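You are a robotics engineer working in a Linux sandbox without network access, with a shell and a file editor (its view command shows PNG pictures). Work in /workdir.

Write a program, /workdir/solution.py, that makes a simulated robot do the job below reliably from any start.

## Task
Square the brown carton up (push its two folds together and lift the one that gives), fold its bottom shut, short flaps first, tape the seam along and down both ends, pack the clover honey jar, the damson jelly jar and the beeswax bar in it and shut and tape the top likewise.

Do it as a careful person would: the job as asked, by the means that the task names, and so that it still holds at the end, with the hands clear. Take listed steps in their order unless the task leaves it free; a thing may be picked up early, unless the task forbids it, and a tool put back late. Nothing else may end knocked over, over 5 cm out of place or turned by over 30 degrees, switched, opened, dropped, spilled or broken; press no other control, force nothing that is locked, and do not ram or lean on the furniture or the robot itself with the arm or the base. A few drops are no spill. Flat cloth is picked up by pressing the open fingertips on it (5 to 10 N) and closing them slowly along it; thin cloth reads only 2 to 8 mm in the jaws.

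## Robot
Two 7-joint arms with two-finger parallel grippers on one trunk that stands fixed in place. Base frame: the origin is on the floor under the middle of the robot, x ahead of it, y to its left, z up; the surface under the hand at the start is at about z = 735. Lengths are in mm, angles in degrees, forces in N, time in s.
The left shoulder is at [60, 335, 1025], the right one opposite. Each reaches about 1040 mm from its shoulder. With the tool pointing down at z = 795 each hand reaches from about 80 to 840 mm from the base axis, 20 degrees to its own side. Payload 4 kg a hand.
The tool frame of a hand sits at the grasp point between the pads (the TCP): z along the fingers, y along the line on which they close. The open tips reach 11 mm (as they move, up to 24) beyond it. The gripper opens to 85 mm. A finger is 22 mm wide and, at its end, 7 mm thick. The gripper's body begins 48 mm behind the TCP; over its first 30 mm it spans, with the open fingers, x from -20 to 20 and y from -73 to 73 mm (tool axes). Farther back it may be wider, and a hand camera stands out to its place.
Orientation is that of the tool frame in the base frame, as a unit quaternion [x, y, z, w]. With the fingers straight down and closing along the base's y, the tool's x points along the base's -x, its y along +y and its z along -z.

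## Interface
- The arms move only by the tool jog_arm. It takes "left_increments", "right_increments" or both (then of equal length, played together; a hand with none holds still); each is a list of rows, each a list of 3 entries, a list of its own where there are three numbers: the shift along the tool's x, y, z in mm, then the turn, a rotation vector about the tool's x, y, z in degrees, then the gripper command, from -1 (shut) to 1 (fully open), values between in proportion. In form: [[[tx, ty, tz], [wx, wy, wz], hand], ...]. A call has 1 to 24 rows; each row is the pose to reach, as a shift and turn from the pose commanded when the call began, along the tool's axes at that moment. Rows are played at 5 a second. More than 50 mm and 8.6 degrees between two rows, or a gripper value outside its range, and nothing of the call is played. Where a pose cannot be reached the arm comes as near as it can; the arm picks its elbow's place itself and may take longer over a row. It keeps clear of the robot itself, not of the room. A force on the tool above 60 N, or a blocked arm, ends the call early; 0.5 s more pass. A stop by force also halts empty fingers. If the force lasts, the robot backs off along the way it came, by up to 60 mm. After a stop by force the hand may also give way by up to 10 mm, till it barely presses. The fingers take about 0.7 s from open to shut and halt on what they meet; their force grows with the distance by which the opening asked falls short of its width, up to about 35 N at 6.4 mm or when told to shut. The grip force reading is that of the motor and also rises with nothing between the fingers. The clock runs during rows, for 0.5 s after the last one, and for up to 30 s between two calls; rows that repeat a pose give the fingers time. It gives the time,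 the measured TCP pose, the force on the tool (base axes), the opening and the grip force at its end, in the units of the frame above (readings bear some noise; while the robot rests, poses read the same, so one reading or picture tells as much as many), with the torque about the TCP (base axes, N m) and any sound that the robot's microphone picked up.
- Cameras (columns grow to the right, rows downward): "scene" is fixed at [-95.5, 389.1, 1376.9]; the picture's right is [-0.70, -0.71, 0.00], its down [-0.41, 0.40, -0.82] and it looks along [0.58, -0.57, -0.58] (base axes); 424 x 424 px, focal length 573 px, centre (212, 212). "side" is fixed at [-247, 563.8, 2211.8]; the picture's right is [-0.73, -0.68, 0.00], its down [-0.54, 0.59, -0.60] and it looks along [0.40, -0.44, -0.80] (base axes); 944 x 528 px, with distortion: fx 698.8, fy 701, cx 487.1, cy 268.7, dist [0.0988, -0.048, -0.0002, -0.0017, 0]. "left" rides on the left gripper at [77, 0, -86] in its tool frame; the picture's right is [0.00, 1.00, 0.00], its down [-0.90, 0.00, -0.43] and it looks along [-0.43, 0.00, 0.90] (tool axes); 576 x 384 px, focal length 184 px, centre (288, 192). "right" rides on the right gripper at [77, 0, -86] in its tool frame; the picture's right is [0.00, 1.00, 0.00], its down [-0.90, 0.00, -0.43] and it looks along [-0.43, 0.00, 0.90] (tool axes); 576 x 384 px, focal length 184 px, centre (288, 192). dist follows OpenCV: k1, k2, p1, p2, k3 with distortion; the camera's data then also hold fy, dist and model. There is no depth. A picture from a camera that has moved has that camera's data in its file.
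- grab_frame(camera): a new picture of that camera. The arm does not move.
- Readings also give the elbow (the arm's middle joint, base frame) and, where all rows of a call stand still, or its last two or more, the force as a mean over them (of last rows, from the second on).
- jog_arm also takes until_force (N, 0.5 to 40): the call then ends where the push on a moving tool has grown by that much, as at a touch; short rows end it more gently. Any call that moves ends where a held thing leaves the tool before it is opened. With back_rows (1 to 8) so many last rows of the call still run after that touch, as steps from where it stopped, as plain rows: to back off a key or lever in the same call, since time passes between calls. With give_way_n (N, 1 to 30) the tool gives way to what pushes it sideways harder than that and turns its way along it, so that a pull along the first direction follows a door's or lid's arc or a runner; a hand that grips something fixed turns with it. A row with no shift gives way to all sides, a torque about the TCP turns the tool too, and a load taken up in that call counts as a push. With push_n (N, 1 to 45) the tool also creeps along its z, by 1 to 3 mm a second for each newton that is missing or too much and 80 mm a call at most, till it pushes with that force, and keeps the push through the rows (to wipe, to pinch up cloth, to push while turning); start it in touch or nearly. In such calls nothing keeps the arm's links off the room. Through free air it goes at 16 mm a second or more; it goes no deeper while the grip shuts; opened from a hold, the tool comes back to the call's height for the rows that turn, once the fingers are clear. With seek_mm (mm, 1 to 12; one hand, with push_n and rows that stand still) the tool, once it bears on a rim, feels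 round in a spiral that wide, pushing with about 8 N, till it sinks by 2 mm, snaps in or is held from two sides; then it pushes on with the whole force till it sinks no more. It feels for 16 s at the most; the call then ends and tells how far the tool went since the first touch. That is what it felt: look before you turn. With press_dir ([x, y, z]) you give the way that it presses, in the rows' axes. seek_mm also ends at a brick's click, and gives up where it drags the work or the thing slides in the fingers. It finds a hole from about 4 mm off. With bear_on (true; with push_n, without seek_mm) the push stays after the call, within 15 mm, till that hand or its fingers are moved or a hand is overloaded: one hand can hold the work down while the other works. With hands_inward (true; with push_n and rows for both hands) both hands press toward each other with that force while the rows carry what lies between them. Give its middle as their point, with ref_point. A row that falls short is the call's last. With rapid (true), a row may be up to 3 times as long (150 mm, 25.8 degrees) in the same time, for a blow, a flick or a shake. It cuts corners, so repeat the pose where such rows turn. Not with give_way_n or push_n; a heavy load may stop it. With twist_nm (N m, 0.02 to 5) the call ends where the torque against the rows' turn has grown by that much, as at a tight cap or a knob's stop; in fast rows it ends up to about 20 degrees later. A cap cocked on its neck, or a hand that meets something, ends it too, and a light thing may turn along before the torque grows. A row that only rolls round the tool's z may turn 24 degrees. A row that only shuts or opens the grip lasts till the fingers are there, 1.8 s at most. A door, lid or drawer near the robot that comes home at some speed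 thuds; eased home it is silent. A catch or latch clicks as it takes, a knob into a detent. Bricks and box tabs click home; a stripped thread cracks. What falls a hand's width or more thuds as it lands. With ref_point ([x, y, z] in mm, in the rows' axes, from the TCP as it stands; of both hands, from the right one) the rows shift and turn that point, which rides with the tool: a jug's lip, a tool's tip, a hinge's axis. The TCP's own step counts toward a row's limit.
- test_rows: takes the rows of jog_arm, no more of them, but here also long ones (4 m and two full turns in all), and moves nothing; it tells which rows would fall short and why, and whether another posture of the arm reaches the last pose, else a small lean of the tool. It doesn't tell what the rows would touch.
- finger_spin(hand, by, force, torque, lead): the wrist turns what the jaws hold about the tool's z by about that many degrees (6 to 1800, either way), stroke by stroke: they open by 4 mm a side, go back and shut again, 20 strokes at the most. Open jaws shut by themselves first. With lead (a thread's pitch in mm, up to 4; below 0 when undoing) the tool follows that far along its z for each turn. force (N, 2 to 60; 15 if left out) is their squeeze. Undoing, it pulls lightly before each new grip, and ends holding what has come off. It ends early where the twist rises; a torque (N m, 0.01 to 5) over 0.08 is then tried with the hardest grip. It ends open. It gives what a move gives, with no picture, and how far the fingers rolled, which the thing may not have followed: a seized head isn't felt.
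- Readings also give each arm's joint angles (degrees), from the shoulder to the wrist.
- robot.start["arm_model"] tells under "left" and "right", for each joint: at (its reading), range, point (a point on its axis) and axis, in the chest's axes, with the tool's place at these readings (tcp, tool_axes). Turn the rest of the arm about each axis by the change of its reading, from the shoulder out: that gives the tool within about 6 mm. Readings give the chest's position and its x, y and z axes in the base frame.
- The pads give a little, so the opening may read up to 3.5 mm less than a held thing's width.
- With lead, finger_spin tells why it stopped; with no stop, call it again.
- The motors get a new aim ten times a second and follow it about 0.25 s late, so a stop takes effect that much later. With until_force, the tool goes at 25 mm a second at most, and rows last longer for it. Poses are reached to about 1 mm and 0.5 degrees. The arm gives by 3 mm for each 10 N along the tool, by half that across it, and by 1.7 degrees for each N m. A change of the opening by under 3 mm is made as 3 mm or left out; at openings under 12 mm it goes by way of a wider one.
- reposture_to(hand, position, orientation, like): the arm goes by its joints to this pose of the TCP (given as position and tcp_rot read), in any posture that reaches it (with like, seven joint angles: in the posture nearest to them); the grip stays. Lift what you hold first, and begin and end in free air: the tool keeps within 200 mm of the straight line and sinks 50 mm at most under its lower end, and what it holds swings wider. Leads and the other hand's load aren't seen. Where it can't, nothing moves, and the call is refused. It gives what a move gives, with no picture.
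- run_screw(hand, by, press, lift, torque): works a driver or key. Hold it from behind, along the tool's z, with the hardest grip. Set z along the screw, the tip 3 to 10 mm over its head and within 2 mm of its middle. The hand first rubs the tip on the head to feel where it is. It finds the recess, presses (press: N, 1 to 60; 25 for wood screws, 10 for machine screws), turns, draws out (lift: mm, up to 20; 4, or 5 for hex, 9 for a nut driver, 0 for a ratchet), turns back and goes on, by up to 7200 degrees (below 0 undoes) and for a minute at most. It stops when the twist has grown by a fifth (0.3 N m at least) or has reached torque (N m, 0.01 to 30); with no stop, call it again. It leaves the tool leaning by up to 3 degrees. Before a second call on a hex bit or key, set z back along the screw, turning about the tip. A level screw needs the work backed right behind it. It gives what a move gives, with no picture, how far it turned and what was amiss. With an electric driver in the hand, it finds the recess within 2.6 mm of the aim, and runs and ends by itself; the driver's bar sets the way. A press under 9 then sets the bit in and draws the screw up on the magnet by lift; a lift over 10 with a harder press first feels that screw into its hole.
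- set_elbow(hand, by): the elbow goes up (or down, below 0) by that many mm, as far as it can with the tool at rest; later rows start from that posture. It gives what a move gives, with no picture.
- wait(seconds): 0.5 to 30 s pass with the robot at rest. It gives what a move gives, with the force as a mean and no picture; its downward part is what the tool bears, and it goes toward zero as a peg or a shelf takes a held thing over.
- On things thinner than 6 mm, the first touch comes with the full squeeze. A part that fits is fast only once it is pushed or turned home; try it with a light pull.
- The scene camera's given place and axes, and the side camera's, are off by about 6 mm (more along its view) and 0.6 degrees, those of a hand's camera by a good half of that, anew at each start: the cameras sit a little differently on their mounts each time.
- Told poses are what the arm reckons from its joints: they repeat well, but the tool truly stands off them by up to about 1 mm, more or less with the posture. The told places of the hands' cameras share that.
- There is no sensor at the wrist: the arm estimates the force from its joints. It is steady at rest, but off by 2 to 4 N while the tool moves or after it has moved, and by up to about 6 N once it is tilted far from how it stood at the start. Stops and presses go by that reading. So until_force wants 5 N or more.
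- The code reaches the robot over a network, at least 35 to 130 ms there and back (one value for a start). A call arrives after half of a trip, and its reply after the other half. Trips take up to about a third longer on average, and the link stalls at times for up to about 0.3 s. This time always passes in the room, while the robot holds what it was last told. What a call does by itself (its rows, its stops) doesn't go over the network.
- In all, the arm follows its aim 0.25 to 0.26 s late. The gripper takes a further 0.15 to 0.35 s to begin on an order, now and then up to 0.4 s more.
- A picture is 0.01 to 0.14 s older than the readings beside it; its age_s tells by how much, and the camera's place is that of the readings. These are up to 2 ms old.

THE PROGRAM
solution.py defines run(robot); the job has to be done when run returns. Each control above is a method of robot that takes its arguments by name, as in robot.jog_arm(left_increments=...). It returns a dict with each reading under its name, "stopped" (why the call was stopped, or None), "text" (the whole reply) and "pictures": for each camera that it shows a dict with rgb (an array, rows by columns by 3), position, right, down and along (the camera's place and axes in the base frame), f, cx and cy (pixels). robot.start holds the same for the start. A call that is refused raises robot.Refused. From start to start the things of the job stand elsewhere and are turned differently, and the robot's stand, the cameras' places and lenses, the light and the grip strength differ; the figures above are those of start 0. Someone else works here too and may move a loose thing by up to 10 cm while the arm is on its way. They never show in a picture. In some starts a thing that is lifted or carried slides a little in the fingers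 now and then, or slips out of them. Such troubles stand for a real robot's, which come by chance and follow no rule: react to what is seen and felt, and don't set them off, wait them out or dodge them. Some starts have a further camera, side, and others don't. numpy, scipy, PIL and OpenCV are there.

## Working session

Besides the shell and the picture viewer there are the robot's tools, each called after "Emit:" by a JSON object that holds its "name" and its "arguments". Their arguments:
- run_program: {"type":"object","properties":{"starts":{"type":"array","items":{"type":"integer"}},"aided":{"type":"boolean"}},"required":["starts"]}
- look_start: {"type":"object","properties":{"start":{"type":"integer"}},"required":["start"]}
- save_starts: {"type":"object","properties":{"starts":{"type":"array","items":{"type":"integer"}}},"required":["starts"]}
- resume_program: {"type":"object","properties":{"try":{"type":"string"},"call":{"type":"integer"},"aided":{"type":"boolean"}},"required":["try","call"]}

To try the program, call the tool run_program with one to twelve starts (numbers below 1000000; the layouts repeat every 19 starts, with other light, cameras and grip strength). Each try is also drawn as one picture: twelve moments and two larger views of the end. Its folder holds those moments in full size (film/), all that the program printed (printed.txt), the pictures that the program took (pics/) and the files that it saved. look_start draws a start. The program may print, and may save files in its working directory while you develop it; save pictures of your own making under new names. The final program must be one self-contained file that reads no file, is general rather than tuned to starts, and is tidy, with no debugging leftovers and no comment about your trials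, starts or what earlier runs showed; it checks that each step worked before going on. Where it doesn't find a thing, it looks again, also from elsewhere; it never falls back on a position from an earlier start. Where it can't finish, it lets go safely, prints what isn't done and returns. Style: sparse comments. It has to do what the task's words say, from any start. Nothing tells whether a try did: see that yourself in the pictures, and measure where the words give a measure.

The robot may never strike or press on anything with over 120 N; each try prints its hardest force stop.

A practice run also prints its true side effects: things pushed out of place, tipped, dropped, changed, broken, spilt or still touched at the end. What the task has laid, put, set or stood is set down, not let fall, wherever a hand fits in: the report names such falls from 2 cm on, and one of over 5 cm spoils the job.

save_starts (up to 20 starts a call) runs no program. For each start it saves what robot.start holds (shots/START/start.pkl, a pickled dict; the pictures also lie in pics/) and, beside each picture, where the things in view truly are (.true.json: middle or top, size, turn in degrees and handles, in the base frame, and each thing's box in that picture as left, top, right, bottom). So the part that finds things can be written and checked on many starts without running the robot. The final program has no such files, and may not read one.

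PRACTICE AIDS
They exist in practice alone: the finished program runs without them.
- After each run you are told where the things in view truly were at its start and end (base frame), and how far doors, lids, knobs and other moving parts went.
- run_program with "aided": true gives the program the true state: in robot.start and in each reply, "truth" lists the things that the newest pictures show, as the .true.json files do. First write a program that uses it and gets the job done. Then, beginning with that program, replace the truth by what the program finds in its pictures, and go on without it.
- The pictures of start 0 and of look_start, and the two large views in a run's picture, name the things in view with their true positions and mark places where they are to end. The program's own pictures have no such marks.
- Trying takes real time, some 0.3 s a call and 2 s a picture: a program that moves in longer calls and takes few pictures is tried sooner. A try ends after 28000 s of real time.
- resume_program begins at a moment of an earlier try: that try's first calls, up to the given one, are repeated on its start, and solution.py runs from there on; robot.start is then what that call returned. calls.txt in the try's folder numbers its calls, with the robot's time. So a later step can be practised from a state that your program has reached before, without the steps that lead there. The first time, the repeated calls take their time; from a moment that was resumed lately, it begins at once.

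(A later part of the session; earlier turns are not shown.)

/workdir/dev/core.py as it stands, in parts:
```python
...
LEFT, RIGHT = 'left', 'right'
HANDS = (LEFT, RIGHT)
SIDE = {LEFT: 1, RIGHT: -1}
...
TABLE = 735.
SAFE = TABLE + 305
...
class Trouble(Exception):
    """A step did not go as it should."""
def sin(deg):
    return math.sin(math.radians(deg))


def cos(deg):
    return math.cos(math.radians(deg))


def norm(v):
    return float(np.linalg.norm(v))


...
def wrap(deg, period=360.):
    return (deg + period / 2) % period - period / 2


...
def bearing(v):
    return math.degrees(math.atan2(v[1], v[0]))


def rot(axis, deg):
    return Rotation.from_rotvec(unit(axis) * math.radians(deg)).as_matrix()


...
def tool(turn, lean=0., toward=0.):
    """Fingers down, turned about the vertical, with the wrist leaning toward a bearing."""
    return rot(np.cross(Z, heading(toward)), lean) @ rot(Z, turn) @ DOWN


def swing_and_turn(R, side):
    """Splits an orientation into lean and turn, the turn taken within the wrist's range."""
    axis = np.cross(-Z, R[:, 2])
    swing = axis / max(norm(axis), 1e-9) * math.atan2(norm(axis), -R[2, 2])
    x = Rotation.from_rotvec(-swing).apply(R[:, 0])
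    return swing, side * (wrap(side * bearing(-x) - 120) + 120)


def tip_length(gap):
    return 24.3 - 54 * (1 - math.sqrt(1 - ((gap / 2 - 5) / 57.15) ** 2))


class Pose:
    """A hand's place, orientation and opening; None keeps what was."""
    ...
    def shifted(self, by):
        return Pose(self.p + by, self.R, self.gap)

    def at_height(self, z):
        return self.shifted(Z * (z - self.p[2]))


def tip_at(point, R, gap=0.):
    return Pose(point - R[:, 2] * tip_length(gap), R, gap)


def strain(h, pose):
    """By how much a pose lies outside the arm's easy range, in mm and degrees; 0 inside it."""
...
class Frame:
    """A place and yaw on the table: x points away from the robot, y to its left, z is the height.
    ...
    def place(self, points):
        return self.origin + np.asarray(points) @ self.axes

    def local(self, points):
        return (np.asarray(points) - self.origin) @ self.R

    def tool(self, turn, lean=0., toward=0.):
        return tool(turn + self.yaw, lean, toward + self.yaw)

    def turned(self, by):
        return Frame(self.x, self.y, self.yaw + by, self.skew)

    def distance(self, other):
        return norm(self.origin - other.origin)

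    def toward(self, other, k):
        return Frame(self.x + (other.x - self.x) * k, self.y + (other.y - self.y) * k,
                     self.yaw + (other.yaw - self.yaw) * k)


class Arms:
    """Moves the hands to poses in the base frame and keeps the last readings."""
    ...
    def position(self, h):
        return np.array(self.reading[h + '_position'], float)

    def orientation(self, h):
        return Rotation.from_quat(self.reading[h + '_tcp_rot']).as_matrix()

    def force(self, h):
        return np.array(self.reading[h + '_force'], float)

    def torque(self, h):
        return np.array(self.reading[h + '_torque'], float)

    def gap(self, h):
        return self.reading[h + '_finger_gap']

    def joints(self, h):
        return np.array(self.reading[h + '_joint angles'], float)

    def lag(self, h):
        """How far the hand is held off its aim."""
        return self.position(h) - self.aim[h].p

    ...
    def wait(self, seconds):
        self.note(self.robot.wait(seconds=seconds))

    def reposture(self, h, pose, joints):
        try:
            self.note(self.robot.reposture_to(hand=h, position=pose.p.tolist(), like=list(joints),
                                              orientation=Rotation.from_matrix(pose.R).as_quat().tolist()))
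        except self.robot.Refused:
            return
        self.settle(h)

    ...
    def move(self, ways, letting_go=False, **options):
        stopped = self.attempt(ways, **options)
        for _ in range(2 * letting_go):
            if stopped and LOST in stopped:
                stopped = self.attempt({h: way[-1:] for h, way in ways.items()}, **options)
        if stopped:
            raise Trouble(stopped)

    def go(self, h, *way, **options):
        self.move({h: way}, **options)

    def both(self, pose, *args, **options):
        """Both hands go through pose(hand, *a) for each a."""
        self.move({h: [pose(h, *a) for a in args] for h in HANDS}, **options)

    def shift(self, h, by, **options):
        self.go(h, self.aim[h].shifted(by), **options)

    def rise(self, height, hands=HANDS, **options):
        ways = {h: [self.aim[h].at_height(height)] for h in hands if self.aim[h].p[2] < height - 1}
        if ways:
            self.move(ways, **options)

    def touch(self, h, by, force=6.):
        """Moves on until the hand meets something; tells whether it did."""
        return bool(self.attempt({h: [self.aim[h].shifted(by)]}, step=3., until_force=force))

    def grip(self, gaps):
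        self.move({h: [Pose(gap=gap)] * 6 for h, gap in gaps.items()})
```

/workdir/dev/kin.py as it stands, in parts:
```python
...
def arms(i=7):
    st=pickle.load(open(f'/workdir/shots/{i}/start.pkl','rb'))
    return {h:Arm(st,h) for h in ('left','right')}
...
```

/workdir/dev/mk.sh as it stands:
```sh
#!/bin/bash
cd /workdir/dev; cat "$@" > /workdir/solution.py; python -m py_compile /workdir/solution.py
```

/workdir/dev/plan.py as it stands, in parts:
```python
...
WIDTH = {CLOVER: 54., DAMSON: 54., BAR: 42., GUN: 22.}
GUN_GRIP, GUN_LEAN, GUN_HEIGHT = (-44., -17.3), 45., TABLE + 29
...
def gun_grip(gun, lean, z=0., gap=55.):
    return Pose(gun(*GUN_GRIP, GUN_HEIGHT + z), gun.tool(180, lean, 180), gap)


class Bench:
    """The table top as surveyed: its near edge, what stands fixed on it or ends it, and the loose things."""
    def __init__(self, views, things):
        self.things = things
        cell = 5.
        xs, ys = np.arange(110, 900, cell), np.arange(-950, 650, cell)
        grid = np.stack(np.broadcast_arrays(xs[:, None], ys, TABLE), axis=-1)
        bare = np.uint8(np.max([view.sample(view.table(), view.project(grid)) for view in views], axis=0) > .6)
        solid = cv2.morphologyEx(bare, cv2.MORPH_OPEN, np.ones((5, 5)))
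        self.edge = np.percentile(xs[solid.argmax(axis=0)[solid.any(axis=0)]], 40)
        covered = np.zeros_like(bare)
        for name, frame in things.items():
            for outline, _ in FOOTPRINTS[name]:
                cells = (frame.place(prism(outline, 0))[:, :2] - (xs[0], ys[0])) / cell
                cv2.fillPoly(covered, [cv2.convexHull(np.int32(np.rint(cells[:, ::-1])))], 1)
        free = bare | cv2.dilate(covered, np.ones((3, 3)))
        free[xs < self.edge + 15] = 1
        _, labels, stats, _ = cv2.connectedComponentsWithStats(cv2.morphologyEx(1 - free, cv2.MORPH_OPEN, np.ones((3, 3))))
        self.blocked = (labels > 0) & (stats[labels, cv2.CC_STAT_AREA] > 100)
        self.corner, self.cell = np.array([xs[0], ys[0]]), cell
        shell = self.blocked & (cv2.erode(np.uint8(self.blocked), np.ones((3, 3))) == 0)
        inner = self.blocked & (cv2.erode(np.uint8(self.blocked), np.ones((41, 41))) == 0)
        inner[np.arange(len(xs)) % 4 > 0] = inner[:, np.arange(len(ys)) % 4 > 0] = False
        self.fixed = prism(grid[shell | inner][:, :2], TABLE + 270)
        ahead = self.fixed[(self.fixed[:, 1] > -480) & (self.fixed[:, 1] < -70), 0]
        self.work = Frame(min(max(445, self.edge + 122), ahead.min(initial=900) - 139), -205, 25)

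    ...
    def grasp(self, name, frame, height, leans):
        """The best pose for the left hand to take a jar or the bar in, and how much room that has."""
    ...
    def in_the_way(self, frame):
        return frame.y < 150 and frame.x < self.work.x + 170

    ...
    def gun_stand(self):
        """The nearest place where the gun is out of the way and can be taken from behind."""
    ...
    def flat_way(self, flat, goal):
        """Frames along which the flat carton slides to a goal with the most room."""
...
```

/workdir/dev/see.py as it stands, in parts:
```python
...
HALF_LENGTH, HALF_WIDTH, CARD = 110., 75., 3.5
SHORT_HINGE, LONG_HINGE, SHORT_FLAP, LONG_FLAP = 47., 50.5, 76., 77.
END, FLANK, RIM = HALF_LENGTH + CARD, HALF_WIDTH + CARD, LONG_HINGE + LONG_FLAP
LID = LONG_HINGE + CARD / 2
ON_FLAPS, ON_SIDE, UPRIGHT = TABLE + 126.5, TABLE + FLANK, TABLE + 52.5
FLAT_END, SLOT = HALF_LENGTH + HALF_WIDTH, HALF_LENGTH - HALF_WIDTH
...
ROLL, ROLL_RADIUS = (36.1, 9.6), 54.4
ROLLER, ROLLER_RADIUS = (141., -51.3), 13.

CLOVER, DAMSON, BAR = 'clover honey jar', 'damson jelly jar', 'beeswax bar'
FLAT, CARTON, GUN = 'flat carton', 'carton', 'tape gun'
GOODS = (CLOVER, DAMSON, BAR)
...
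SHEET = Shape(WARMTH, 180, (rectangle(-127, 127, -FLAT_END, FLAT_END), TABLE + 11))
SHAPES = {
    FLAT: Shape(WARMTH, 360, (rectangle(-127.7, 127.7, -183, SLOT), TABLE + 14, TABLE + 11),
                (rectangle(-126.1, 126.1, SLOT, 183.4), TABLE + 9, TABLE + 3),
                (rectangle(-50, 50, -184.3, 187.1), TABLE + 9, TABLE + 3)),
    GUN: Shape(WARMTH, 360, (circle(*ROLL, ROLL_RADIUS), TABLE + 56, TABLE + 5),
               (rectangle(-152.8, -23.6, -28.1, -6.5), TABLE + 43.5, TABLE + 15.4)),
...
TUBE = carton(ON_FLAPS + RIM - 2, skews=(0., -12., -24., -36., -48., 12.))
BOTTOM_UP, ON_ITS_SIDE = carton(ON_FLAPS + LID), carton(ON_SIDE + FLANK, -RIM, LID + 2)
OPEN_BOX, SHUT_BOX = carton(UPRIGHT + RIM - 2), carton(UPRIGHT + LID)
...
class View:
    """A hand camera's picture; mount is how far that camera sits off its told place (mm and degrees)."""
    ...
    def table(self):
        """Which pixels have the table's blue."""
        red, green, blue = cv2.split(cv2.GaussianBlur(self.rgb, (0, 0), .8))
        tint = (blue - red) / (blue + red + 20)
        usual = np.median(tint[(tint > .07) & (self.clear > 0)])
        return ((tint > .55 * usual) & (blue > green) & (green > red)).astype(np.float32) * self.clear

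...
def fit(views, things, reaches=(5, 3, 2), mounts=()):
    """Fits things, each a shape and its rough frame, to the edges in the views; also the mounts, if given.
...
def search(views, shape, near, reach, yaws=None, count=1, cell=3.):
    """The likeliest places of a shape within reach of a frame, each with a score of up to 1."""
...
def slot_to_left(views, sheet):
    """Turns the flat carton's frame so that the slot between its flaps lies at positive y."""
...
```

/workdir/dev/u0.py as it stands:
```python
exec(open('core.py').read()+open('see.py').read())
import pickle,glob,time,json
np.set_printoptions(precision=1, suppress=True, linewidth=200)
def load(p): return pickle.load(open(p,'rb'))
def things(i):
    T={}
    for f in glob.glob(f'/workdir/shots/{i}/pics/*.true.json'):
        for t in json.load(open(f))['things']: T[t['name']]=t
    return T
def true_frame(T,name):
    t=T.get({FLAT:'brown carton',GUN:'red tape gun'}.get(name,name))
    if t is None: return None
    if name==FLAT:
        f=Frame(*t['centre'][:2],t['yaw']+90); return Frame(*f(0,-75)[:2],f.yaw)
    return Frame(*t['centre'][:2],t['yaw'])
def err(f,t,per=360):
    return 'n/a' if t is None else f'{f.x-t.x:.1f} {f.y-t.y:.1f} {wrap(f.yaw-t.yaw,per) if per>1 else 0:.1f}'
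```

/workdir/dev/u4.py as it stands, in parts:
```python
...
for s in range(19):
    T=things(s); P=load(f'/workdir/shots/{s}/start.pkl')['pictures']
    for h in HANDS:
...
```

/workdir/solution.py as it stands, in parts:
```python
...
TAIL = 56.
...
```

View /workdir/v/a.png

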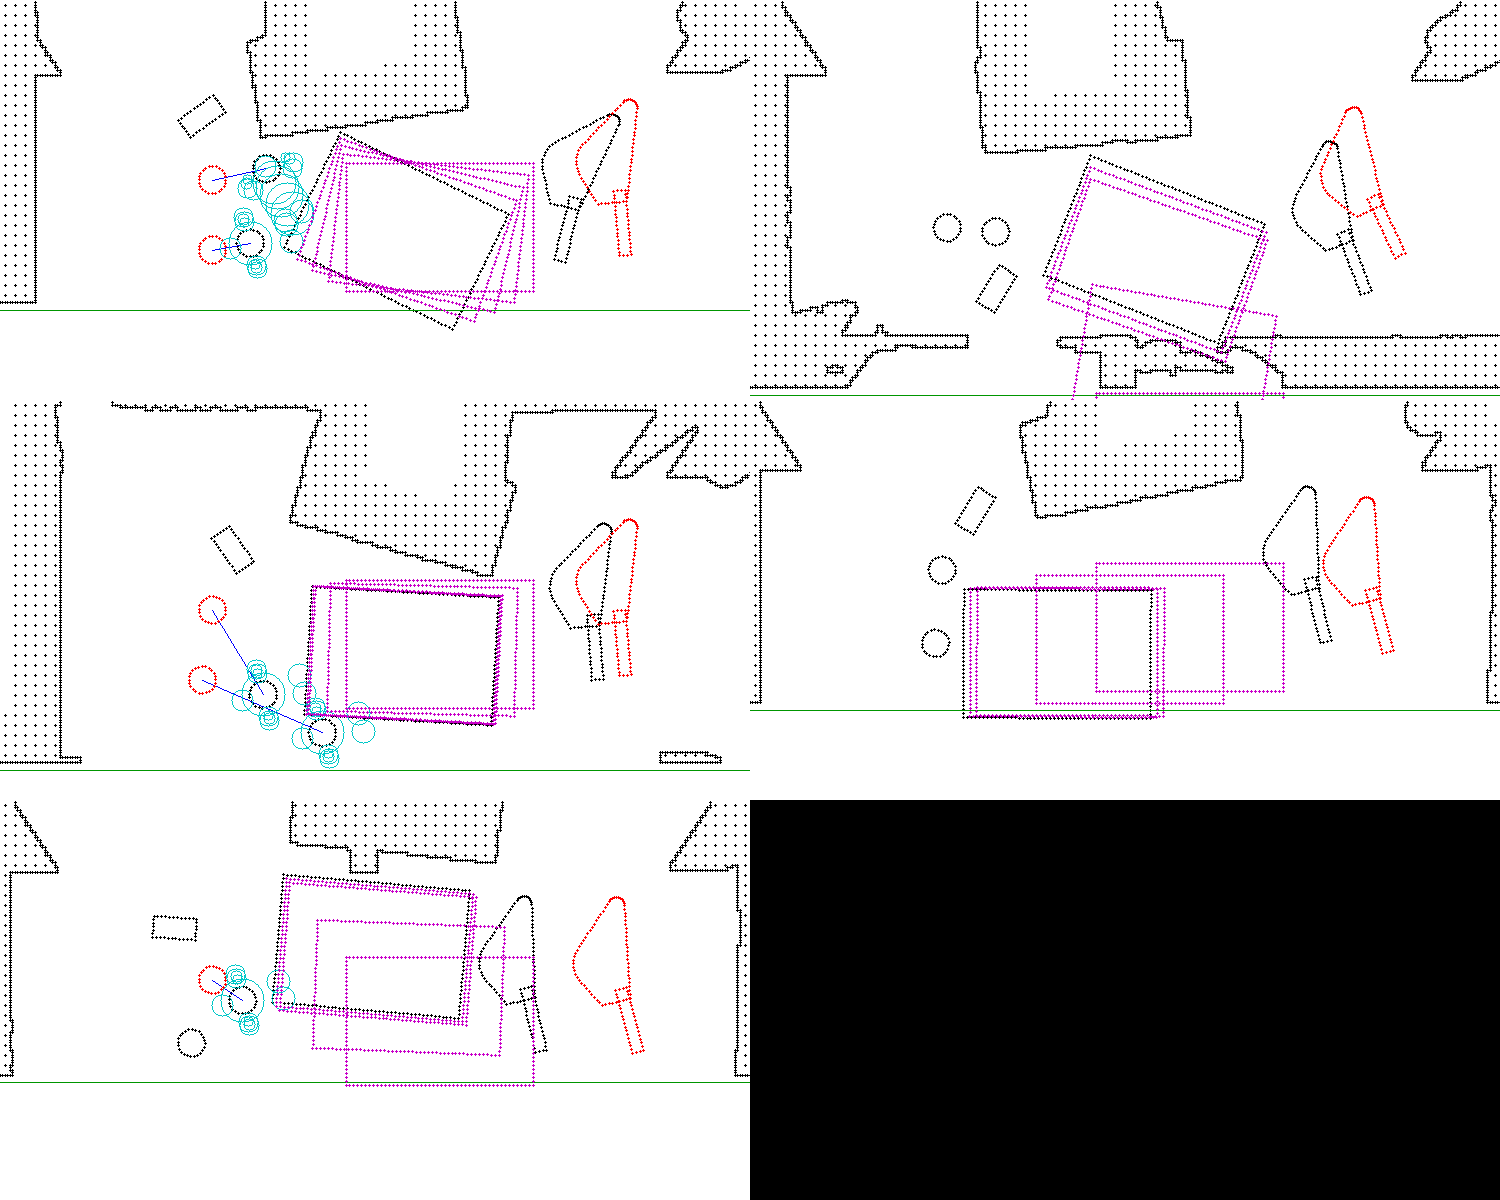

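```bash
cd /workdir/dev; python3 - <<'E'
s=open('plan.py').read()
a=s.index("        solid = cv2.morph"); b=s.index("        covered = np.zeros_like")
s=s[:a]+s[b:]
s=s.replace("""        free = bare | cv2.dilate""","""        middle = (ys > -700) & (ys < 400) & (covered == 0)
        share = (bare * middle).sum(axis=1) / middle.sum(axis=1)
        self.edge = xs[(share < .55) & (xs < 420)].max(initial=130) + cell
        free = bare | cv2.dilate""")
open('plan.py','w').write(s)
E
python3 u6.py | grep edge
cat > hands.py <<'E'


class Hands(Arms):
    """What the hands do to the carton, given where it is."""

    def drag_flat(self, way):
        """Slides the flat carton along a list of frames under two fingertips."""
        middle = way[len(way) // 2].yaw
        flip = middle - wrap(middle, 180)

        def on(h, frame, z):
            R = tool(np.clip(middle - flip, -10, 25), 12, middle - flip + SIDE[h] * 90)
            return tip_at(frame.turned(-flip)(0, SIDE[h] * 95, z + 11 * abs(R[2, 0]) + 7 * abs(R[2, 1])), R)
        self.both(on, (way[0], SAFE - 20), (way[0], TABLE + 40))
        self.both(on, (way[0], TABLE + 20), step=10)
        self.both(on, (way[0], TABLE + 5), step=3)
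        self.dbg('press')
        self.both(on, *[(frame, TABLE + 5) for frame in way[1:]], step=12, turn=4)
        self.both(on, (way[-1], TABLE + 30), step=8)

    def open_tube(self, flat):
        """Pushes the two folds together and swings the right one up until the walls stand square."""
        def finger(h, y, z, lean=10):
            return tip_at(flat(0, y, z), flat.tool(0, lean, 90 * SIDE[h]))

        def outside(h, z):
            return finger(h, SIDE[h] * (FLAT_END + 17), z)

        def tip(h):
            return flat.local(self.position(h) + self.orientation(h)[:, 2] * tip_length(0))
        self.both(outside, (SAFE - 20,), (TABLE + 45,))
        self.both(outside, (TABLE + 22,), step=10)
        level = {}
        for h, above in ((LEFT, .3), (RIGHT, 7.)):
            if not self.touch(h, -Z * 28, 5) or tip(h)[2] > TABLE + 7:
                raise Trouble('the table was not felt beside the folds')
            level[h] = tip(h)[2] + above
        self.both(lambda h: outside(h, level[h]), ())
        self.go(LEFT, finger(LEFT, FLAT_END + 7, level[LEFT]), step=4)
        if not self.touch(RIGHT, flat.R @ Y * 42, 8):
            raise Trouble('the folds were not felt')
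        y = {h: tip(h)[1] for h in HANDS}
        self.dbg(f'folds {y} {level}')

        def stage(h, angle, squeeze, lean):
            if h == LEFT:
                return finger(h, y[h] - squeeze * .8, level[h] + (lean - 10) * .06, lean)
            return finger(h, y[h] + squeeze + 2 * HALF_WIDTH * (cos(2) - cos(angle)),
                          level[h] + 2 * HALF_WIDTH * (sin(angle) - sin(2)))
        self.both(stage, (2, 9, 10), step=1)
        self.both(stage, (8, 9, 10), step=1)
        self.dbg('a8')
        keys = np.array([(8, 9, 10), (20, 5, 10), (40, 3, 25), (65, 3, 42), (86, 3, 42)], float)
        for a, b in zip(keys, keys[1:]):
            self.both(stage, *np.linspace(a, b, 9)[1:])
        self.dbg('a86', True)
        return Frame(*flat(0, tip(LEFT)[1] - 7 - END)[:2], flat.yaw)

    @staticmethod
    def clasp(h, frame, height, roll=0., squeeze=0., gap=85., lean=58., skew=0.):
        """A hand's fingertips on an end wall, with the carton rolled about its long axis."""
        side = SIDE[h]
        R = rot(Y, roll - 72) @ tool(side * 90, lean, side * 90)
        point = frame(0, side * (END + 11 * abs(R[1, 0]) - squeeze), height - side * skew * sin(roll))
        return tip_at(point, frame.R @ R, gap)

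    def clasp_tube(self, tube):
        """Brings the fingertips from the folds onto the end walls, keeping the tube from springing back."""
        high = {LEFT: -22., RIGHT: 42.}
        self.both(lambda h: self.clasp(h, tube, ON_SIDE + high[h], gap=0), (), step=8, turn=4)
        self.dbg('slid', True)
        self.both(lambda h, k: self.clasp(h, tube, ON_SIDE + 12 * k + high[h] * (1 - k), gap=85 * k),
                  *[(k,) for k in np.linspace(0, 1, 9)[1:]])
        self.both(self.clasp, (tube, ON_SIDE + 6), step=3)
        self.dbg('opened', True)

    def roll_over(self, start, low, goal, high, gap=60., lean=52., skew=0.):
        """Turns the clasped carton a quarter about its long axis, near side up, and sets it down."""
        def hand(h, frame, z, roll, squeeze):
            return self.clasp(h, frame, z, roll, squeeze, gap, lean, skew)
        self.both(hand, (start, low, 0, 7), step=1.5)
        self.dbg('squeeze')
        peak = TABLE + 165
        way = []
        for k in np.linspace(0, 1, 21):
            base = low + (high - low) * k + 12
            way.append((start.toward(goal, k), base + (peak - base) * sin(180 * k) ** .6, 90 * k, 7))
        self.both(hand, *way, step=12)
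        self.dbg('rolled', True)
        self.both(hand, (goal, high, 90, 6), (goal, high - 5, 90, 2), step=2, letting_go=True)
        self.both(hand, (goal, high - 5, 90, -22), step=4, letting_go=True)

    def reach_ends(self, box, height):
        self.both(self.clasp, (box, SAFE - 15, 72, -35, 60, 40), (box, height, 72, -22, 60, 48))

    def leave_ends(self, box, height):
        self.both(self.clasp, (box, height + 15, 80, -35, 60, 48), (box, SAFE - 15, 72, -45, 60, 40), step=25)

    def turn_over(self, box, low, goal, high):
        """Takes the stiff carton between the hands and turns it a quarter."""
        self.reach_ends(box, low)
        self.both(self.clasp, *[(box, low, roll, -22, 60, 48) for roll in (48, 24, 0)], step=20)
        self.both(self.clasp, (box, low, 0, 0, 60, 52), step=5)
        self.roll_over(box, low, goal, high)
        self.leave_ends(goal, high)

    def slide(self, box, goal, height):
        """Slides the stiff carton along the table between the hands."""
        self.reach_ends(box, height)
        self.both(self.clasp, (box, height, 72, 5, 60, 48), step=4)
        self.both(self.clasp, *[(box.toward(goal, k), height + 1, 72, 5, 60, 48) for k in (.25, .5, .75, 1)], step=8, turn=3)
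        self.both(self.clasp, (goal, height, 72, -22, 60, 48), step=4, letting_go=True)
        self.leave_ends(goal, height)

    def square(self, tube, goal, bend):
        """Takes both short flaps, works the corners past square so that they stay, and puts the carton at the goal."""
        def pinch(h, frame, skew, z, gap):
            return Pose(Frame(frame.x, frame.y, frame.yaw)(0, SIDE[h] * HALF_LENGTH, ON_FLAPS + z), frame.tool(180 + skew), gap)
        self.both(pinch, (tube, tube.skew, 190, 48))
        self.both(pinch, (tube, tube.skew, 113, 48), step=20)
        self.grip({h: 0. for h in HANDS})
        self.dbg('pinched', True)
        if not all(1 < self.gap(h) < 8 for h in HANDS):
            self.grip({h: 48. for h in HANDS})
            raise Trouble('a short flap was missed')
        self.both(pinch, (goal, 0, 113, 0), (goal, bend, 113, 0), step=10, turn=4)
        self.wait(5)
        self.both(pinch, (goal, 0, 113, 0), turn=4)
        self.grip({h: 48. for h in HANDS})
        self.both(pinch, (goal, 0, 190, 48), step=20)

    @staticmethod
    def on_short_flap(h, box, height, angle, radius, x=0., reach=11.):
        inward = radius * sin(angle) - reach * np.clip((90 - angle) / 15, -1, 1)
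        return box(x, SIDE[h] * (HALF_LENGTH - inward), height + SHORT_HINGE + radius * cos(angle) + 2)

    def fold_long_flaps(self, hands, box, height, y):
        """Folds the near flap with the left hand, the far one with the right, and keeps them pressed."""
        def tip(h, inward, z):
            point = box(-SIDE[h] * (HALF_WIDTH - inward), y, height + LONG_HINGE + z)
            return tip_at(point, box.tool(90 - SIDE[h] * 90, 45, SIDE[h] * 90))
        self.move({h: [tip(h, 25, 110), tip(h, -30, 110), tip(h, -30, 74)] for h in hands})
        arc = [(a, np.interp(a, (0, 25, 55), (70, 58, 48))) for a in np.linspace(0, 102, 18)]
        self.move({h: [tip(h, r * sin(a) - 14 * cos(a), r * cos(a) + 7 * sin(a)) for a, r in arc] for h in hands}, step=10)

    def leave_long_flaps(self, box):
        self.wait(15)
        self.both(lambda h, out, up: self.aim[h].shifted(box.R @ (-SIDE[h] * out, 0, up)),
                  (8, 35), (25, 75), (28, 135), step=20)

    def fold_bottom(self, box):
        """Bends the short flaps far enough in to stay level, then folds the long flaps over them."""
        def tip(h, angle):
            point = self.on_short_flap(h, box, ON_FLAPS, angle, 56)
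            return tip_at(point, box.tool(90, np.interp(angle, (105, 150), (22, 10)), SIDE[h] * 90))
        self.both(lambda h: tip(h, -20).shifted(Z * 70), ())
        self.both(tip, *[(a,) for a in np.linspace(-20, 150, 22)], step=12)
        self.dbg('deep', True)
        self.wait(10)
        self.both(lambda h: self.aim[h].shifted(Z * 175), (), step=15)
        self.dbg('short', True)
        self.fold_long_flaps(HANDS, box, ON_FLAPS, 0)
        self.dbg('long', True)
        self.leave_long_flaps(box)

    def fold_top(self, box):
        """One open hand keeps both short flaps down on the jars until the first long flap lies over them."""
        def tip(h, angle):
            if h == RIGHT:
                point = self.on_short_flap(h, box, UPRIGHT, angle, np.interp(angle, (50, 98), (58, 45)), 40, 9)
                return tip_at(point, box.tool(180, 40, -90))
            point = self.on_short_flap(h, box, UPRIGHT, angle, np.interp(angle, (50, 98), (58, 68)), -33, 1)
            R = box.tool(0, np.interp(angle, (50, 95), (20, 0)), 90)
            return tip_at(point - 42.5 * R[:, 1], R, 85.)
        self.both(lambda h: tip(h, -22).shifted(Z * 70), ())
        self.both(tip, *[(a,) for a in np.linspace(-22, 98, 18)], step=12)
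        self.shift(RIGHT, Z * 100, step=15)
        self.go(LEFT, tip_at(box(-33, 0, TABLE + 71), box.tool(0), 85.), step=4)
        self.dbg('short', True)
        self.fold_long_flaps([RIGHT], box, UPRIGHT, -45)
        self.dbg('far', True)
        self.shift(LEFT, Z * 125, step=15)
        self.fold_long_flaps([LEFT], box, UPRIGHT, -15)
        self.dbg('long', True)
        self.leave_long_flaps(box)

    def tape(self, box, height, held):
        """Rolls one strip up the right end, along the seam and down the left end, and cuts it.

        The left hand keeps the long flaps down meanwhile; held is the gun's frame in the right hand.
        """
        top = height + LID
        gun_axes, roller_place = held

        def gun(y, z, pitch):
            R = box.R @ rot(X, pitch) @ np.column_stack([-Z, -Y, -X]) @ gun_axes.T
            return Pose(box(0, y, top + z) - R @ roller_place, R, 0.)

        def straddle(z, gap=60.):
            return tip_at(box(0, 78, top + 7 + z), box.tool(90, 40, 90), gap)

        def aside(z):
            return tip_at(box(58, 15, top + 6 + z), box.tool(45, 35, 45))

        def roller():
            return box.local(self.position(RIGHT) + self.orientation(RIGHT) @ roller_place) - Z * top

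        def press(y, z, pitch, outward, wanted):
            """Presses the roller on the card until the arm gives by so much; returns the aim that does it."""
            aim = np.array([y, z], float)
            for _ in range(5):
                self.go(RIGHT, gun(*aim, pitch), step=3, turn=3)
                give = (roller()[1:] - aim) @ outward
                show(f'give {give:.1f}')
                if abs(give - wanted) < 1.4:
                    return aim
                aim -= np.multiply(outward, np.clip(1.1 * (wanted - give), -5, 4))
            raise Trouble('the card was not felt with the roller')

        def show(tag, picture=False):
            self.dbg(f'{tag} roller {roller()}', picture, [RIGHT])
        end = END + ROLLER_RADIUS
        self.rise(top + 200, [RIGHT], step=25)
        self.go(LEFT, straddle(110), straddle(60))
        self.go(LEFT, straddle(0), step=8)
        self.go(LEFT, straddle(-9), step=3)
        self.dbg('straddle', True, [LEFT])
        self.go(RIGHT, gun(-190, 60, 20), step=25, turn=6)
        self.go(RIGHT, gun(-150, 0, 20), gun(-142, -TAIL, 20), step=15)
        wall, _ = press(-end + 7, -TAIL, 20, (-1, 0), 6.5)
        self.go(RIGHT, gun(wall, 0, 20), step=5)
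        show('upA')
        self.go(RIGHT, gun(wall, 15, 20), gun(-111, 15, 18), gun(-107, 10.5, 16), step=3, turn=3)
        _, level = press(-97, 10.5, 12, (0, 1), 3.)
        self.go(RIGHT, gun(-70, level, 5), gun(-25, level, 0), step=7, turn=3)
        show('half', True)
        self.go(LEFT, straddle(-4, 68), straddle(40, 68), step=6, letting_go=True)
        self.go(LEFT, aside(40).shifted(box.R @ (20, 60, 0)), aside(20))
        self.go(LEFT, aside(-10), step=4)
        self.go(RIGHT, gun(40, level, -10), gun(105, level, -20), step=7, turn=3)
        show('endtop')
        self.go(RIGHT, gun(120, level, -20), gun(127, level - 1.5, -22), gun(131, 4, -28), step=3, turn=3)
        self.go(RIGHT, gun(131, 0, -52), turn=4)
        wall, _ = press(end - 7, -3, -52, (1, 0), 6.5)
        self.go(RIGHT, gun(wall, -TAIL, -52), step=5)
        show('wallB', True)
        for pitch in (-40, -34, -28, -22):
            heard = len(self.sounds)
            self.go(RIGHT, gun(wall, -TAIL, pitch), turn=2)
            show(f'cut{pitch}')
            if 'snap' in self.sounds[heard:]:
                break
        self.go(RIGHT, gun(160, -TAIL, -35), gun(170, 40, -25), step=12)
        self.go(LEFT, aside(60), step=15, letting_go=True)
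        self.go(LEFT, Pose(box(60, 250, top + 220), box.tool(90, 20, 90)))
        self.go(RIGHT, gun(100, 80, 0), gun(-190, 80, 10), step=25, turn=6)
        show('back')
E
sed -i 's/^ROLLER, ROLLER_RADIUS = (141., -51.3), 13./&\nTAIL = 56./' see.py
cat > job.py <<'E'


PARKED = {LEFT: Pose((470, 130, 1065), tool(90), 85.), RIGHT: Pose((470, -470, 1065), tool(-90), 85.)}
POSTURE = {LEFT: (9, 22, -26, 77, 9, 83, 56), RIGHT: (-50, 22, -46, 85, 15, 81, 88)}
# Where each thing goes along the carton, how the hand leans to fit in there, and how high it grips.
SLOTS = {CLOVER: (75., -20., 52.), DAMSON: (-75., 40., 52.), BAR: (0., 15., 28.)}
FLOOR = 2 * CARD


class Job:
    def __init__(self, robot):
        self.robot, self.hands = robot, Hands(robot)
        self.mounts = {h: np.zeros(6) for h in HANDS}
        self.bench = self.box = self.gun_home = None
        self.loose = [FLAT, GUN, *GOODS]

    def view(self, h):
        self.hands.wait(.5)
        return View(self.robot.grab_frame(camera=h)['pictures'][h], self.mounts[h], self.hands.gap(h))

    def park(self):
        """Brings the empty hands up and apart, and unwinds an arm that has come into an odd posture."""
        hands = self.hands
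        hands.rise(SAFE)
        hands.attempt({h: [Pose(PARKED[h].p, PARKED[h].R, 85.)] for h in HANDS}, step=45.)
        for h in HANDS:
            if abs(hands.joints(h) - POSTURE[h]).max() > 55:
                hands.dbg('odd', False, [h])
                hands.attempt({h: [Pose(PARKED[h].p + Z * 45)]})
                hands.reposture(h, PARKED[h].shifted(Z * 45), POSTURE[h])
        if any(norm(hands.aim[h].p - PARKED[h].p) > 1 for h in HANDS):
            hands.move({h: [PARKED[h]] for h in HANDS})
        hands.dbg('parked')

    def sweep(self, shift=0.):
        """Views of the whole table from both hands."""
        self.park()
        views = {h: [] for h in HANDS}
        for x, turn in ((417, 12), (470, 90), (523, 180)):
            self.hands.both(lambda h: Pose((x + shift, SIDE[h] * (255 + shift) - 125, 1065), tool(SIDE[h] * turn)), ())
            for h in HANDS:
                views[h].append(self.view(h))
        return views

    def find_loose(self, views, name):
        h, y = {FLAT: (None, -130), GUN: (RIGHT, -500)}.get(name, (LEFT, 130))
        everything = views[LEFT] + views[RIGHT]
        return (find(views.get(h, everything), name, SHAPES[name], Frame(470, y), 360)
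                or find(everything, name, SHAPES[name], Frame(470, -150), 620))

    def survey(self, attempt):
        """Finds everything, and on these things how the two cameras sit on their mounts."""
        views = self.sweep(40. * (0, 1, -1)[attempt % 3])
        everything, mounts = views[LEFT] + views[RIGHT], list(self.mounts.values())
        for mount in mounts:
            mount[:] = 0
        sheet, = search(everything, SHEET, Frame(460, -130), 340, cell=5.)
        flat, = fit(everything, [(SHAPES[FLAT], slot_to_left(everything, sheet))], (9, 5, 3), mounts)
        things = {FLAT: flat if flat.fits > .7 else None, **{name: self.find_loose(views, name) for name in self.loose[1:]}}
        missing = [name for name, frame in things.items() if frame is None]
        if missing:
            raise Trouble('not found: ' + ', '.join(missing))
        frames = fit(everything, [(SHAPES[name], frame) for name, frame in things.items()], (3, 2), mounts)
        self.bench = Bench(everything, dict(zip(things, frames)))

    def look(self, h, frame, height, turn):
        """A view with the hand's camera over a place, or as near to that as the arm likes."""
        R = tool(turn)
        pose = Pose(frame(0, 0, height) - 54 * R[:, 0], R, 85.)
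        for _ in range(15):
            if strain(h, pose):
                pose = pose.shifted(.1 * ((380, SIDE[h] * 300, height) - pose.p))
        self.hands.rise(SAFE, [h])
        self.hands.go(h, pose, step=45.)
        return self.view(h)

    def locate(self, name, turn=None):
        """Looks where a loose thing lies now: from above its last place, else all over the table."""
        things = self.bench.things
        h = LEFT if name in GOODS else RIGHT
        for _ in range(4):
            last = things[name]
            facing = {GUN: last.yaw - 180, FLAT: wrap(last.yaw, 180) - 180}.get(name, turn)
            middle = Frame(*last(-20, 0)[:2]) if name == GUN else last
            view = self.look(h, middle, SAFE + 40 * (name == FLAT), facing)
            for other in set(things) & set(GOODS) - {name} if h == LEFT else ():
                things[other] = find([view], other, SHAPES[other], things[other], 120) or things[other]
            found = find([view], name, SHAPES[name], last, 130) or self.find_loose(self.sweep(), name)
            if found is None:
                break
            things[name] = found
            if found.distance(last) < 30:
                return found
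        raise Trouble(f'the {name} was not found')

    def see_carton(self, shape):
        """Looks at the standing carton from above; None if it does not have that shape."""
        height = max(shape.top + 170, SAFE)
        for above in (0, 70, 0):
            last = self.box
            view = self.look(RIGHT, last, height + above, last.yaw - 180)
            box = find([view], CARTON, shape, last, 130, last.yaw + np.arange(-48, 49, 3))
            if box:
                self.box = box
                if box.distance(last) < 35 and box.seen > .8:
                    return box if box.fits > .7 else None
        return None

    def carton_at_work(self, shape, height, goal=None):
        """The stiff carton's place, after bringing it to where there is room to work on it."""
        goal = goal or self.bench.work
        for _ in range(3):
            box = self.see_carton(shape)
            if box is None:
                raise Trouble('the carton does not stand as it should')
            box = Frame(box.x, box.y, box.yaw)
            if abs(box.x - goal.x) < 15 and abs(box.y - goal.y) < 20 and abs(box.yaw - goal.yaw) < 6:
                return box
            self.hands.slide(box, goal, height)
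            self.box = goal
            self.park()
        raise Trouble('the carton does not stay at the work place')

    def take(self, name, choose):
        """Grips a loose thing in the pose chosen for its place, looking once more on the way down."""
        hands, things = self.hands, self.bench.things
        h = LEFT if name in GOODS else RIGHT
        for _ in range(4):
            frame = self.locate(name, swing_and_turn(choose(things[name]).R, SIDE[h])[1])
            pose = choose(frame)
            high = Pose(pose.p + Z * 200, pose.R, 85.)
            hands.go(h, Pose(R=pose.R), high.at_height(max(high.p[2], SAFE - 40)), high.shifted(-Z * 100))
            again, = fit([self.view(h)], [(SHAPES[name], frame)])
            hands.dbg(f'again {name} {again.distance(frame):.1f} {again.fits:.2f} {again.seen:.2f}', False, [h])
            if again.fits < .4 or again.distance(frame) > 5:
                continue
            hands.go(h, pose.shifted(Z * 70), step=15)
            if hands.touch(h, -Z * 70, 10):
                continue
            hands.grip({h: 0. if name == GUN else WIDTH[name] - 6})
            hands.dbg('gripped', False, [h])
            if -5 < hands.gap(h) - WIDTH[name] < 3:
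                return frame, pose
            hands.grip({h: pose.gap})
        raise Trouble(f'the {name} could not be gripped')

    def carry(self, name, pose, goal, lift):
        """Carries a gripped thing low over the table to a goal, sets it down and lets go."""
        hands, start = self.hands, self.bench.things[name]
        h = LEFT if name in GOODS else RIGHT

        def at(k, z):
            frame = start.toward(goal, k)
            return Pose(frame.place(start.local(pose.p)) + Z * z, frame.R @ start.R.T @ pose.R)
        hands.go(h, at(0, lift), step=8)
        hands.go(h, at(.5, lift), at(1, lift), step=14, turn=4)
        self.bench.things[name] = goal
        self.set_down(h, at(1, 0), pose.gap)

    def set_down(self, h, pose, gap):
        hands = self.hands
        hands.touch(h, Z * (pose.p[2] - 1 - hands.aim[h].p[2]), 8)
        hands.dbg('set', False, [h])
        hands.grip({h: gap})
        hands.shift(h, Z * 60, step=15, letting_go=True)

    def move_gun(self, goal):
        frame, pose = self.take(GUN, lambda gun: gun_grip(gun, 0))
        self.gun_home = self.gun_home or frame
        self.carry(GUN, pose, Frame(goal.x, goal.y, frame.yaw + wrap(goal.yaw - frame.yaw)), 4)

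    def gun_handy(self):
        gun = self.locate(GUN)
        return gun.y < -605 and gun.x < 570 and -5 < gun.yaw < 32 and strain(RIGHT, gun_grip(gun, GUN_LEAN)) < 8

    def make_room(self, attempt):
        """Moves the gun and whatever lies on the work place aside."""
        bench = self.bench

        def hinders(name):
            _, lean, height = SLOTS[name]
            return bench.in_the_way(bench.things[name]) or bench.grasp(name, bench.things[name], TABLE + height, [lean])[1] < 8
        for name in sorted(set(GOODS) & set(self.loose), key=lambda name: -bench.things[name].y):
            if hinders(name):
                height = TABLE + SLOTS[name][2]
                _, pose = self.take(name, lambda frame: bench.grasp(name, frame, height, (0, 20, 35, -20))[0])
                self.carry(name, pose, *bench.aside(name, pose))
                if bench.in_the_way(self.locate(name, 90)):
                    raise Trouble(f'the {name} is still in the way')
        self.park()
        self.ready_gun()

    def ready_gun(self):
        for _ in range(3):
            if self.gun_handy():
                return
            self.move_gun(self.bench.gun_stand())
        raise Trouble('the tape gun could not be laid ready')

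    def stand_up(self, attempt):
        """Slides the flat carton to the work place, opens it and stands it on its top flaps."""
        hands, work = self.hands, self.bench.work
        goal = Frame(work.x, work.y - HALF_WIDTH)
        for _ in range(7):
            flat = self.locate(FLAT)
            flat = Frame(flat.x, flat.y, wrap(flat.yaw))
            if abs(flat.x - goal.x) < 10 and abs(flat.y - goal.y) < 20 and abs(flat.yaw) < 4:
                break
            step = goal if abs(flat.yaw) < 80 else goal.turned(flat.yaw - 70 * np.sign(flat.yaw))
            hands.drag_flat([flat] + self.bench.flat_way(flat, step))
            self.bench.things[FLAT] = step
            self.park()
        else:
            raise Trouble('the flat carton does not slide to the work place')
        tube = hands.open_tube(flat)
        hands.clasp_tube(tube)
        self.box = Frame(work.x, work.y, 3)
        hands.roll_over(tube, ON_SIDE + 6, self.box, ON_FLAPS, 85., 58., 8.)
        hands.leave_ends(self.box, ON_FLAPS)
        self.park()
        if not self.see_carton(TUBE):
            raise Trouble('the carton does not stand')
        self.loose.remove(FLAT)
        del self.bench.things[FLAT]

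    def square_up(self, attempt):
        for bend in (45., 45., 48.):
            tube = self.see_carton(TUBE)
            if tube is None:
                raise Trouble('the carton does not stand')
            if abs(tube.skew) < 6 and tube.distance(self.bench.work) < 15 and abs(tube.yaw - self.bench.work.yaw) < 6:
                return
            self.hands.square(tube, self.bench.work, bend if tube.skew < -3 else 0.)
            self.box = self.bench.work
            self.park()
        raise Trouble('the corners do not stay square')

    def fold_bottom(self, attempt):
        if attempt == 0 or self.see_carton(TUBE):
            self.square_up(attempt) if attempt else None
            self.hands.fold_bottom(Frame(self.box.x, self.box.y, self.box.yaw + self.box.skew / 3))
            self.park()
        if not self.see_carton(BOTTOM_UP):
            raise Trouble('the flaps do not stay folded')

    def seal(self, shape, height):
        """Tapes the upper seam and lays the gun down again."""
        hands = self.hands
        self.ready_gun()
        box = self.carton_at_work(shape, height)
        gun, pose = self.take(GUN, lambda gun: gun_grip(gun, GUN_LEAN))
        held = pose.R.T @ gun.R, pose.R.T @ (gun(*ROLLER, GUN_HEIGHT) - pose.p)
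        hands.shift(RIGHT, Z * 12, step=4)
        hands.tape(box, height, held)
        hands.go(RIGHT, gun_grip(gun, GUN_LEAN, 300, 0), gun_grip(gun, GUN_LEAN, 30, 0), step=25)
        self.set_down(RIGHT, pose, pose.gap)
        self.park()
        box = self.see_carton(shape)
        self.taped(box, height)

    def taped(self, box, height):
        views = {}
        for h in HANDS:
            views[h] = self.look(h, Frame(*box(0, SIDE[h] * 250)[:2]), SAFE + 30, box.yaw - 180 * (h == RIGHT))

    def turn_upright(self, attempt):
        work = self.bench.work
        middle = Frame(work.x, work.y - 45, 12)
        box = self.carton_at_work(BOTTOM_UP, ON_FLAPS)
        self.hands.turn_over(box, ON_FLAPS, middle, ON_SIDE)
        self.box = middle
        self.park()
        box = self.carton_at_work(ON_ITS_SIDE, ON_SIDE, middle)
        self.hands.turn_over(box, ON_SIDE, work, UPRIGHT)
        self.box = work
        self.park()
        if not self.see_carton(OPEN_BOX):
            raise Trouble('the carton does not stand upright')

    def pack(self, name):
        hands, bench = self.hands, self.bench
        y, lean, height = SLOTS[name]
        box = self.carton_at_work(OPEN_BOX, UPRIGHT)
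        self.park()
        frame, pose = self.take(name, lambda frame: bench.grasp(name, frame, TABLE + height, [lean])[0])
        goal = Pose(box(0, y, TABLE + FLOOR + height), box.tool(90, lean, 90))
        high = Pose(box(0, y * .55, UPRIGHT + 200), box.tool(90, max(lean, 0), 90))
        rim = Pose(box(0, y * .7, TABLE + 160), box.tool(90, max(lean, -12), 90))
        hands.shift(LEFT, Z * 12, step=5)
        self.view(LEFT)
        hands.rise(high.p[2], [LEFT], step=25)
        hands.go(LEFT, Pose((min(pose.p[0], box.x), max(pose.p[1], 130), high.p[2])), high, step=25)
        self.view(LEFT)
        hands.go(LEFT, rim, goal.shifted(Z * 50), step=15, turn=4)
        hands.touch(LEFT, -Z * 51, 8)
        hands.dbg('down', True, [LEFT])
        hands.grip({LEFT: WIDTH[name] + 7})
        hands.go(LEFT, goal.shifted(Z * 50), rim, high, step=20)
        self.loose.remove(name)
        del bench.things[name]
        self.park()

    def fold_top(self, attempt):
        self.hands.fold_top(self.carton_at_work(OPEN_BOX, UPRIGHT))
        self.park()
        if not self.see_carton(SHUT_BOX):
            raise Trouble('the flaps do not stay folded')

    def tidy(self, attempt):
        if self.gun_home:
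            self.move_gun(self.gun_home)
        self.park()

    def run(self):
        steps = [('find the things', self.survey), ('make room', self.make_room),
                 ('open the carton', self.stand_up), ('square it up', self.square_up),
                 ('fold the bottom', self.fold_bottom), ('tape the bottom', lambda _: self.seal(BOTTOM_UP, ON_FLAPS)),
                 ('turn the carton upright', self.turn_upright),
                 *[('pack the ' + name, lambda _, name=name: self.pack(name)) for name in GOODS],
                 ('fold the top', self.fold_top), ('tape the top', lambda _: self.seal(SHUT_BOX, UPRIGHT)),
                 ('put the tape gun back', self.tidy)]
        for k, (what, step) in enumerate(steps):
            self.hands.dbg('STEP ' + what, False, [])
            for attempt in range(1):
                try:
                    step(attempt)
                    break
                except Trouble as trouble:
                    self.hands.dbg('trouble', True)
                    print(f'Trouble at "{what}": {trouble}')
            else:
                print('Not done: ' + ', '.join(what for what, _ in steps[k:]))
                return
        print('Done.')


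def run(robot):
    Job(robot).run()
E
cat > dbg.py <<'E'


import pickle, sys, traceback, time
np.set_printoptions(precision=1, suppress=True, linewidth=200)
LOG = open('log.txt', 'w'); COUNT = [0]; LAST = {}
def log(*a): print(*a, file=LOG, flush=True)


def truth(reply):
    return {x['name']: x for x in reply.get('truth') or []}


def state(T):
    out = [''.join(w[0] for w in k.split()[2:]) + f"={t['now']:.0f}" for k, t in sorted(T.items()) if 'now' in t and not k.endswith(('back wall', 'right wall'))]
    if 'brown carton left wall' in T and 'brown carton right wall' in T:
        l, r = (np.array(T[f'brown carton {k} wall']['centre']) for k in ('left', 'right'))
        out += [f"| box {(l + r) / 2} {wrap(bearing(l - r) - 90, 180):.1f}"]
    out += [f"| {k.split()[0]} {t['centre']} {t.get('yaw', '')} {t.get('tilt', '')}" for k, t in T.items() if k.endswith(('jar', 'bar', 'gun', 'brown carton'))]
    return ' '.join(out).replace('.0,', ',').replace('.0]', ']').replace('.0 ', ' ')


def snap(arms, cam, name):
    r = arms.robot.grab_frame(camera=cam)
    p = r['pictures'][cam]; COUNT[0] += 1
    cv2.imwrite(f'd{COUNT[0]:03d}_{name}.png', p['rgb'][:, :, ::-1])
    if cam in HANDS:
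        pickle.dump(dict(pic=p, truth=r.get('truth'), gap=arms.gap(cam), aim=(arms.position(cam), arms.orientation(cam)), mount=LAST.get('mounts', {}).get(cam)), open(f'd{COUNT[0]:03d}_{name}.pkl', 'wb'))
    if r.get('truth'): log(f'   ST{COUNT[0]}', state(truth(r)))
    return p


def dbg(a, tag, picture=False, hands=HANDS):
    log(f"[{tag}] t={a.reading['clock']} n={LAST.get('calls')}", *a.sounds[getattr(a, 'told', 0):])
    a.told = len(a.sounds)
    for h in hands:
        log('  ', h[0], a.position(h), 'lag', a.lag(h), 'F', a.force(h), 'T', a.torque(h), a.gap(h), ' '.join(f'{q:.0f}' for q in a.joints(h)))
    if picture and (PICTURES or tag == 'trouble'):
        snap(a, 'scene', tag.split()[0])
    if tag == 'trouble': log(traceback.format_exc()[-900:])


def view(self, h):
    self.hands.wait(.5)
    LAST['mounts'] = self.mounts
    return View(snap(self.hands, h, h), self.mounts[h], self.hands.gap(h))


_note = Arms.note
def note(self, reply):
    _note(self, reply)
    extra = [l[:170] for l in reply['text'].split('\n') if l and not l.startswith(('clock', 'left_', 'right_', 'chest', 'left joints', 'right joints', 'heard', 'stops so far', 'stopped in row', 'waited'))]
    if extra: log('   NOTE', extra)


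_find = find
def find(views, name, *a, **k):
    f = _find(views, name, *a, **k)
    log('   find', name, f and f'{f.x:.1f} {f.y:.1f} {f.yaw:.1f} sk {f.skew:.1f} fits {f.fits:.2f} seen {f.seen:.2f}')
    return f


_Bench = Bench.__init__
def bench(self, *a):
    _Bench(self, *a); log('BENCH', self.edge, self.work.x, {k[:4]: (round(f.x), round(f.y), round(f.yaw)) for k, f in self.things.items()}, LAST['mounts'])


class Counting:
    def __init__(self, robot): self.__dict__['r'] = robot
    def __getattr__(self, k):
        v = getattr(self.r, k)
        if k in ('jog_arm', 'wait', 'grab_frame', 'reposture_to', 'test_rows'): LAST['calls'] = LAST.get('calls', 0) + 1
        return v


PICTURES = True
Arms.note, Arms.dbg, Job.view, Bench.__init__ = note, dbg, view, bench
_run = run
def run(robot):
    t = time.time(); _run(Counting(robot)); print('real', round(time.time() - t))
E
./mk.sh core.py see.py plan.py hands.py job.py dbg.py
```

```text
13 edge 280.0 cx 445.0 966 t=0.8
15 edge 230.0 cx 445.0 1222 t=0.8
2 edge 160.0 cx 411.0 1388 t=0.7
6 edge 280.0 cx 445.0 985 t=0.7
17 edge 335.0 cx 457.0 840 t=0.7
```

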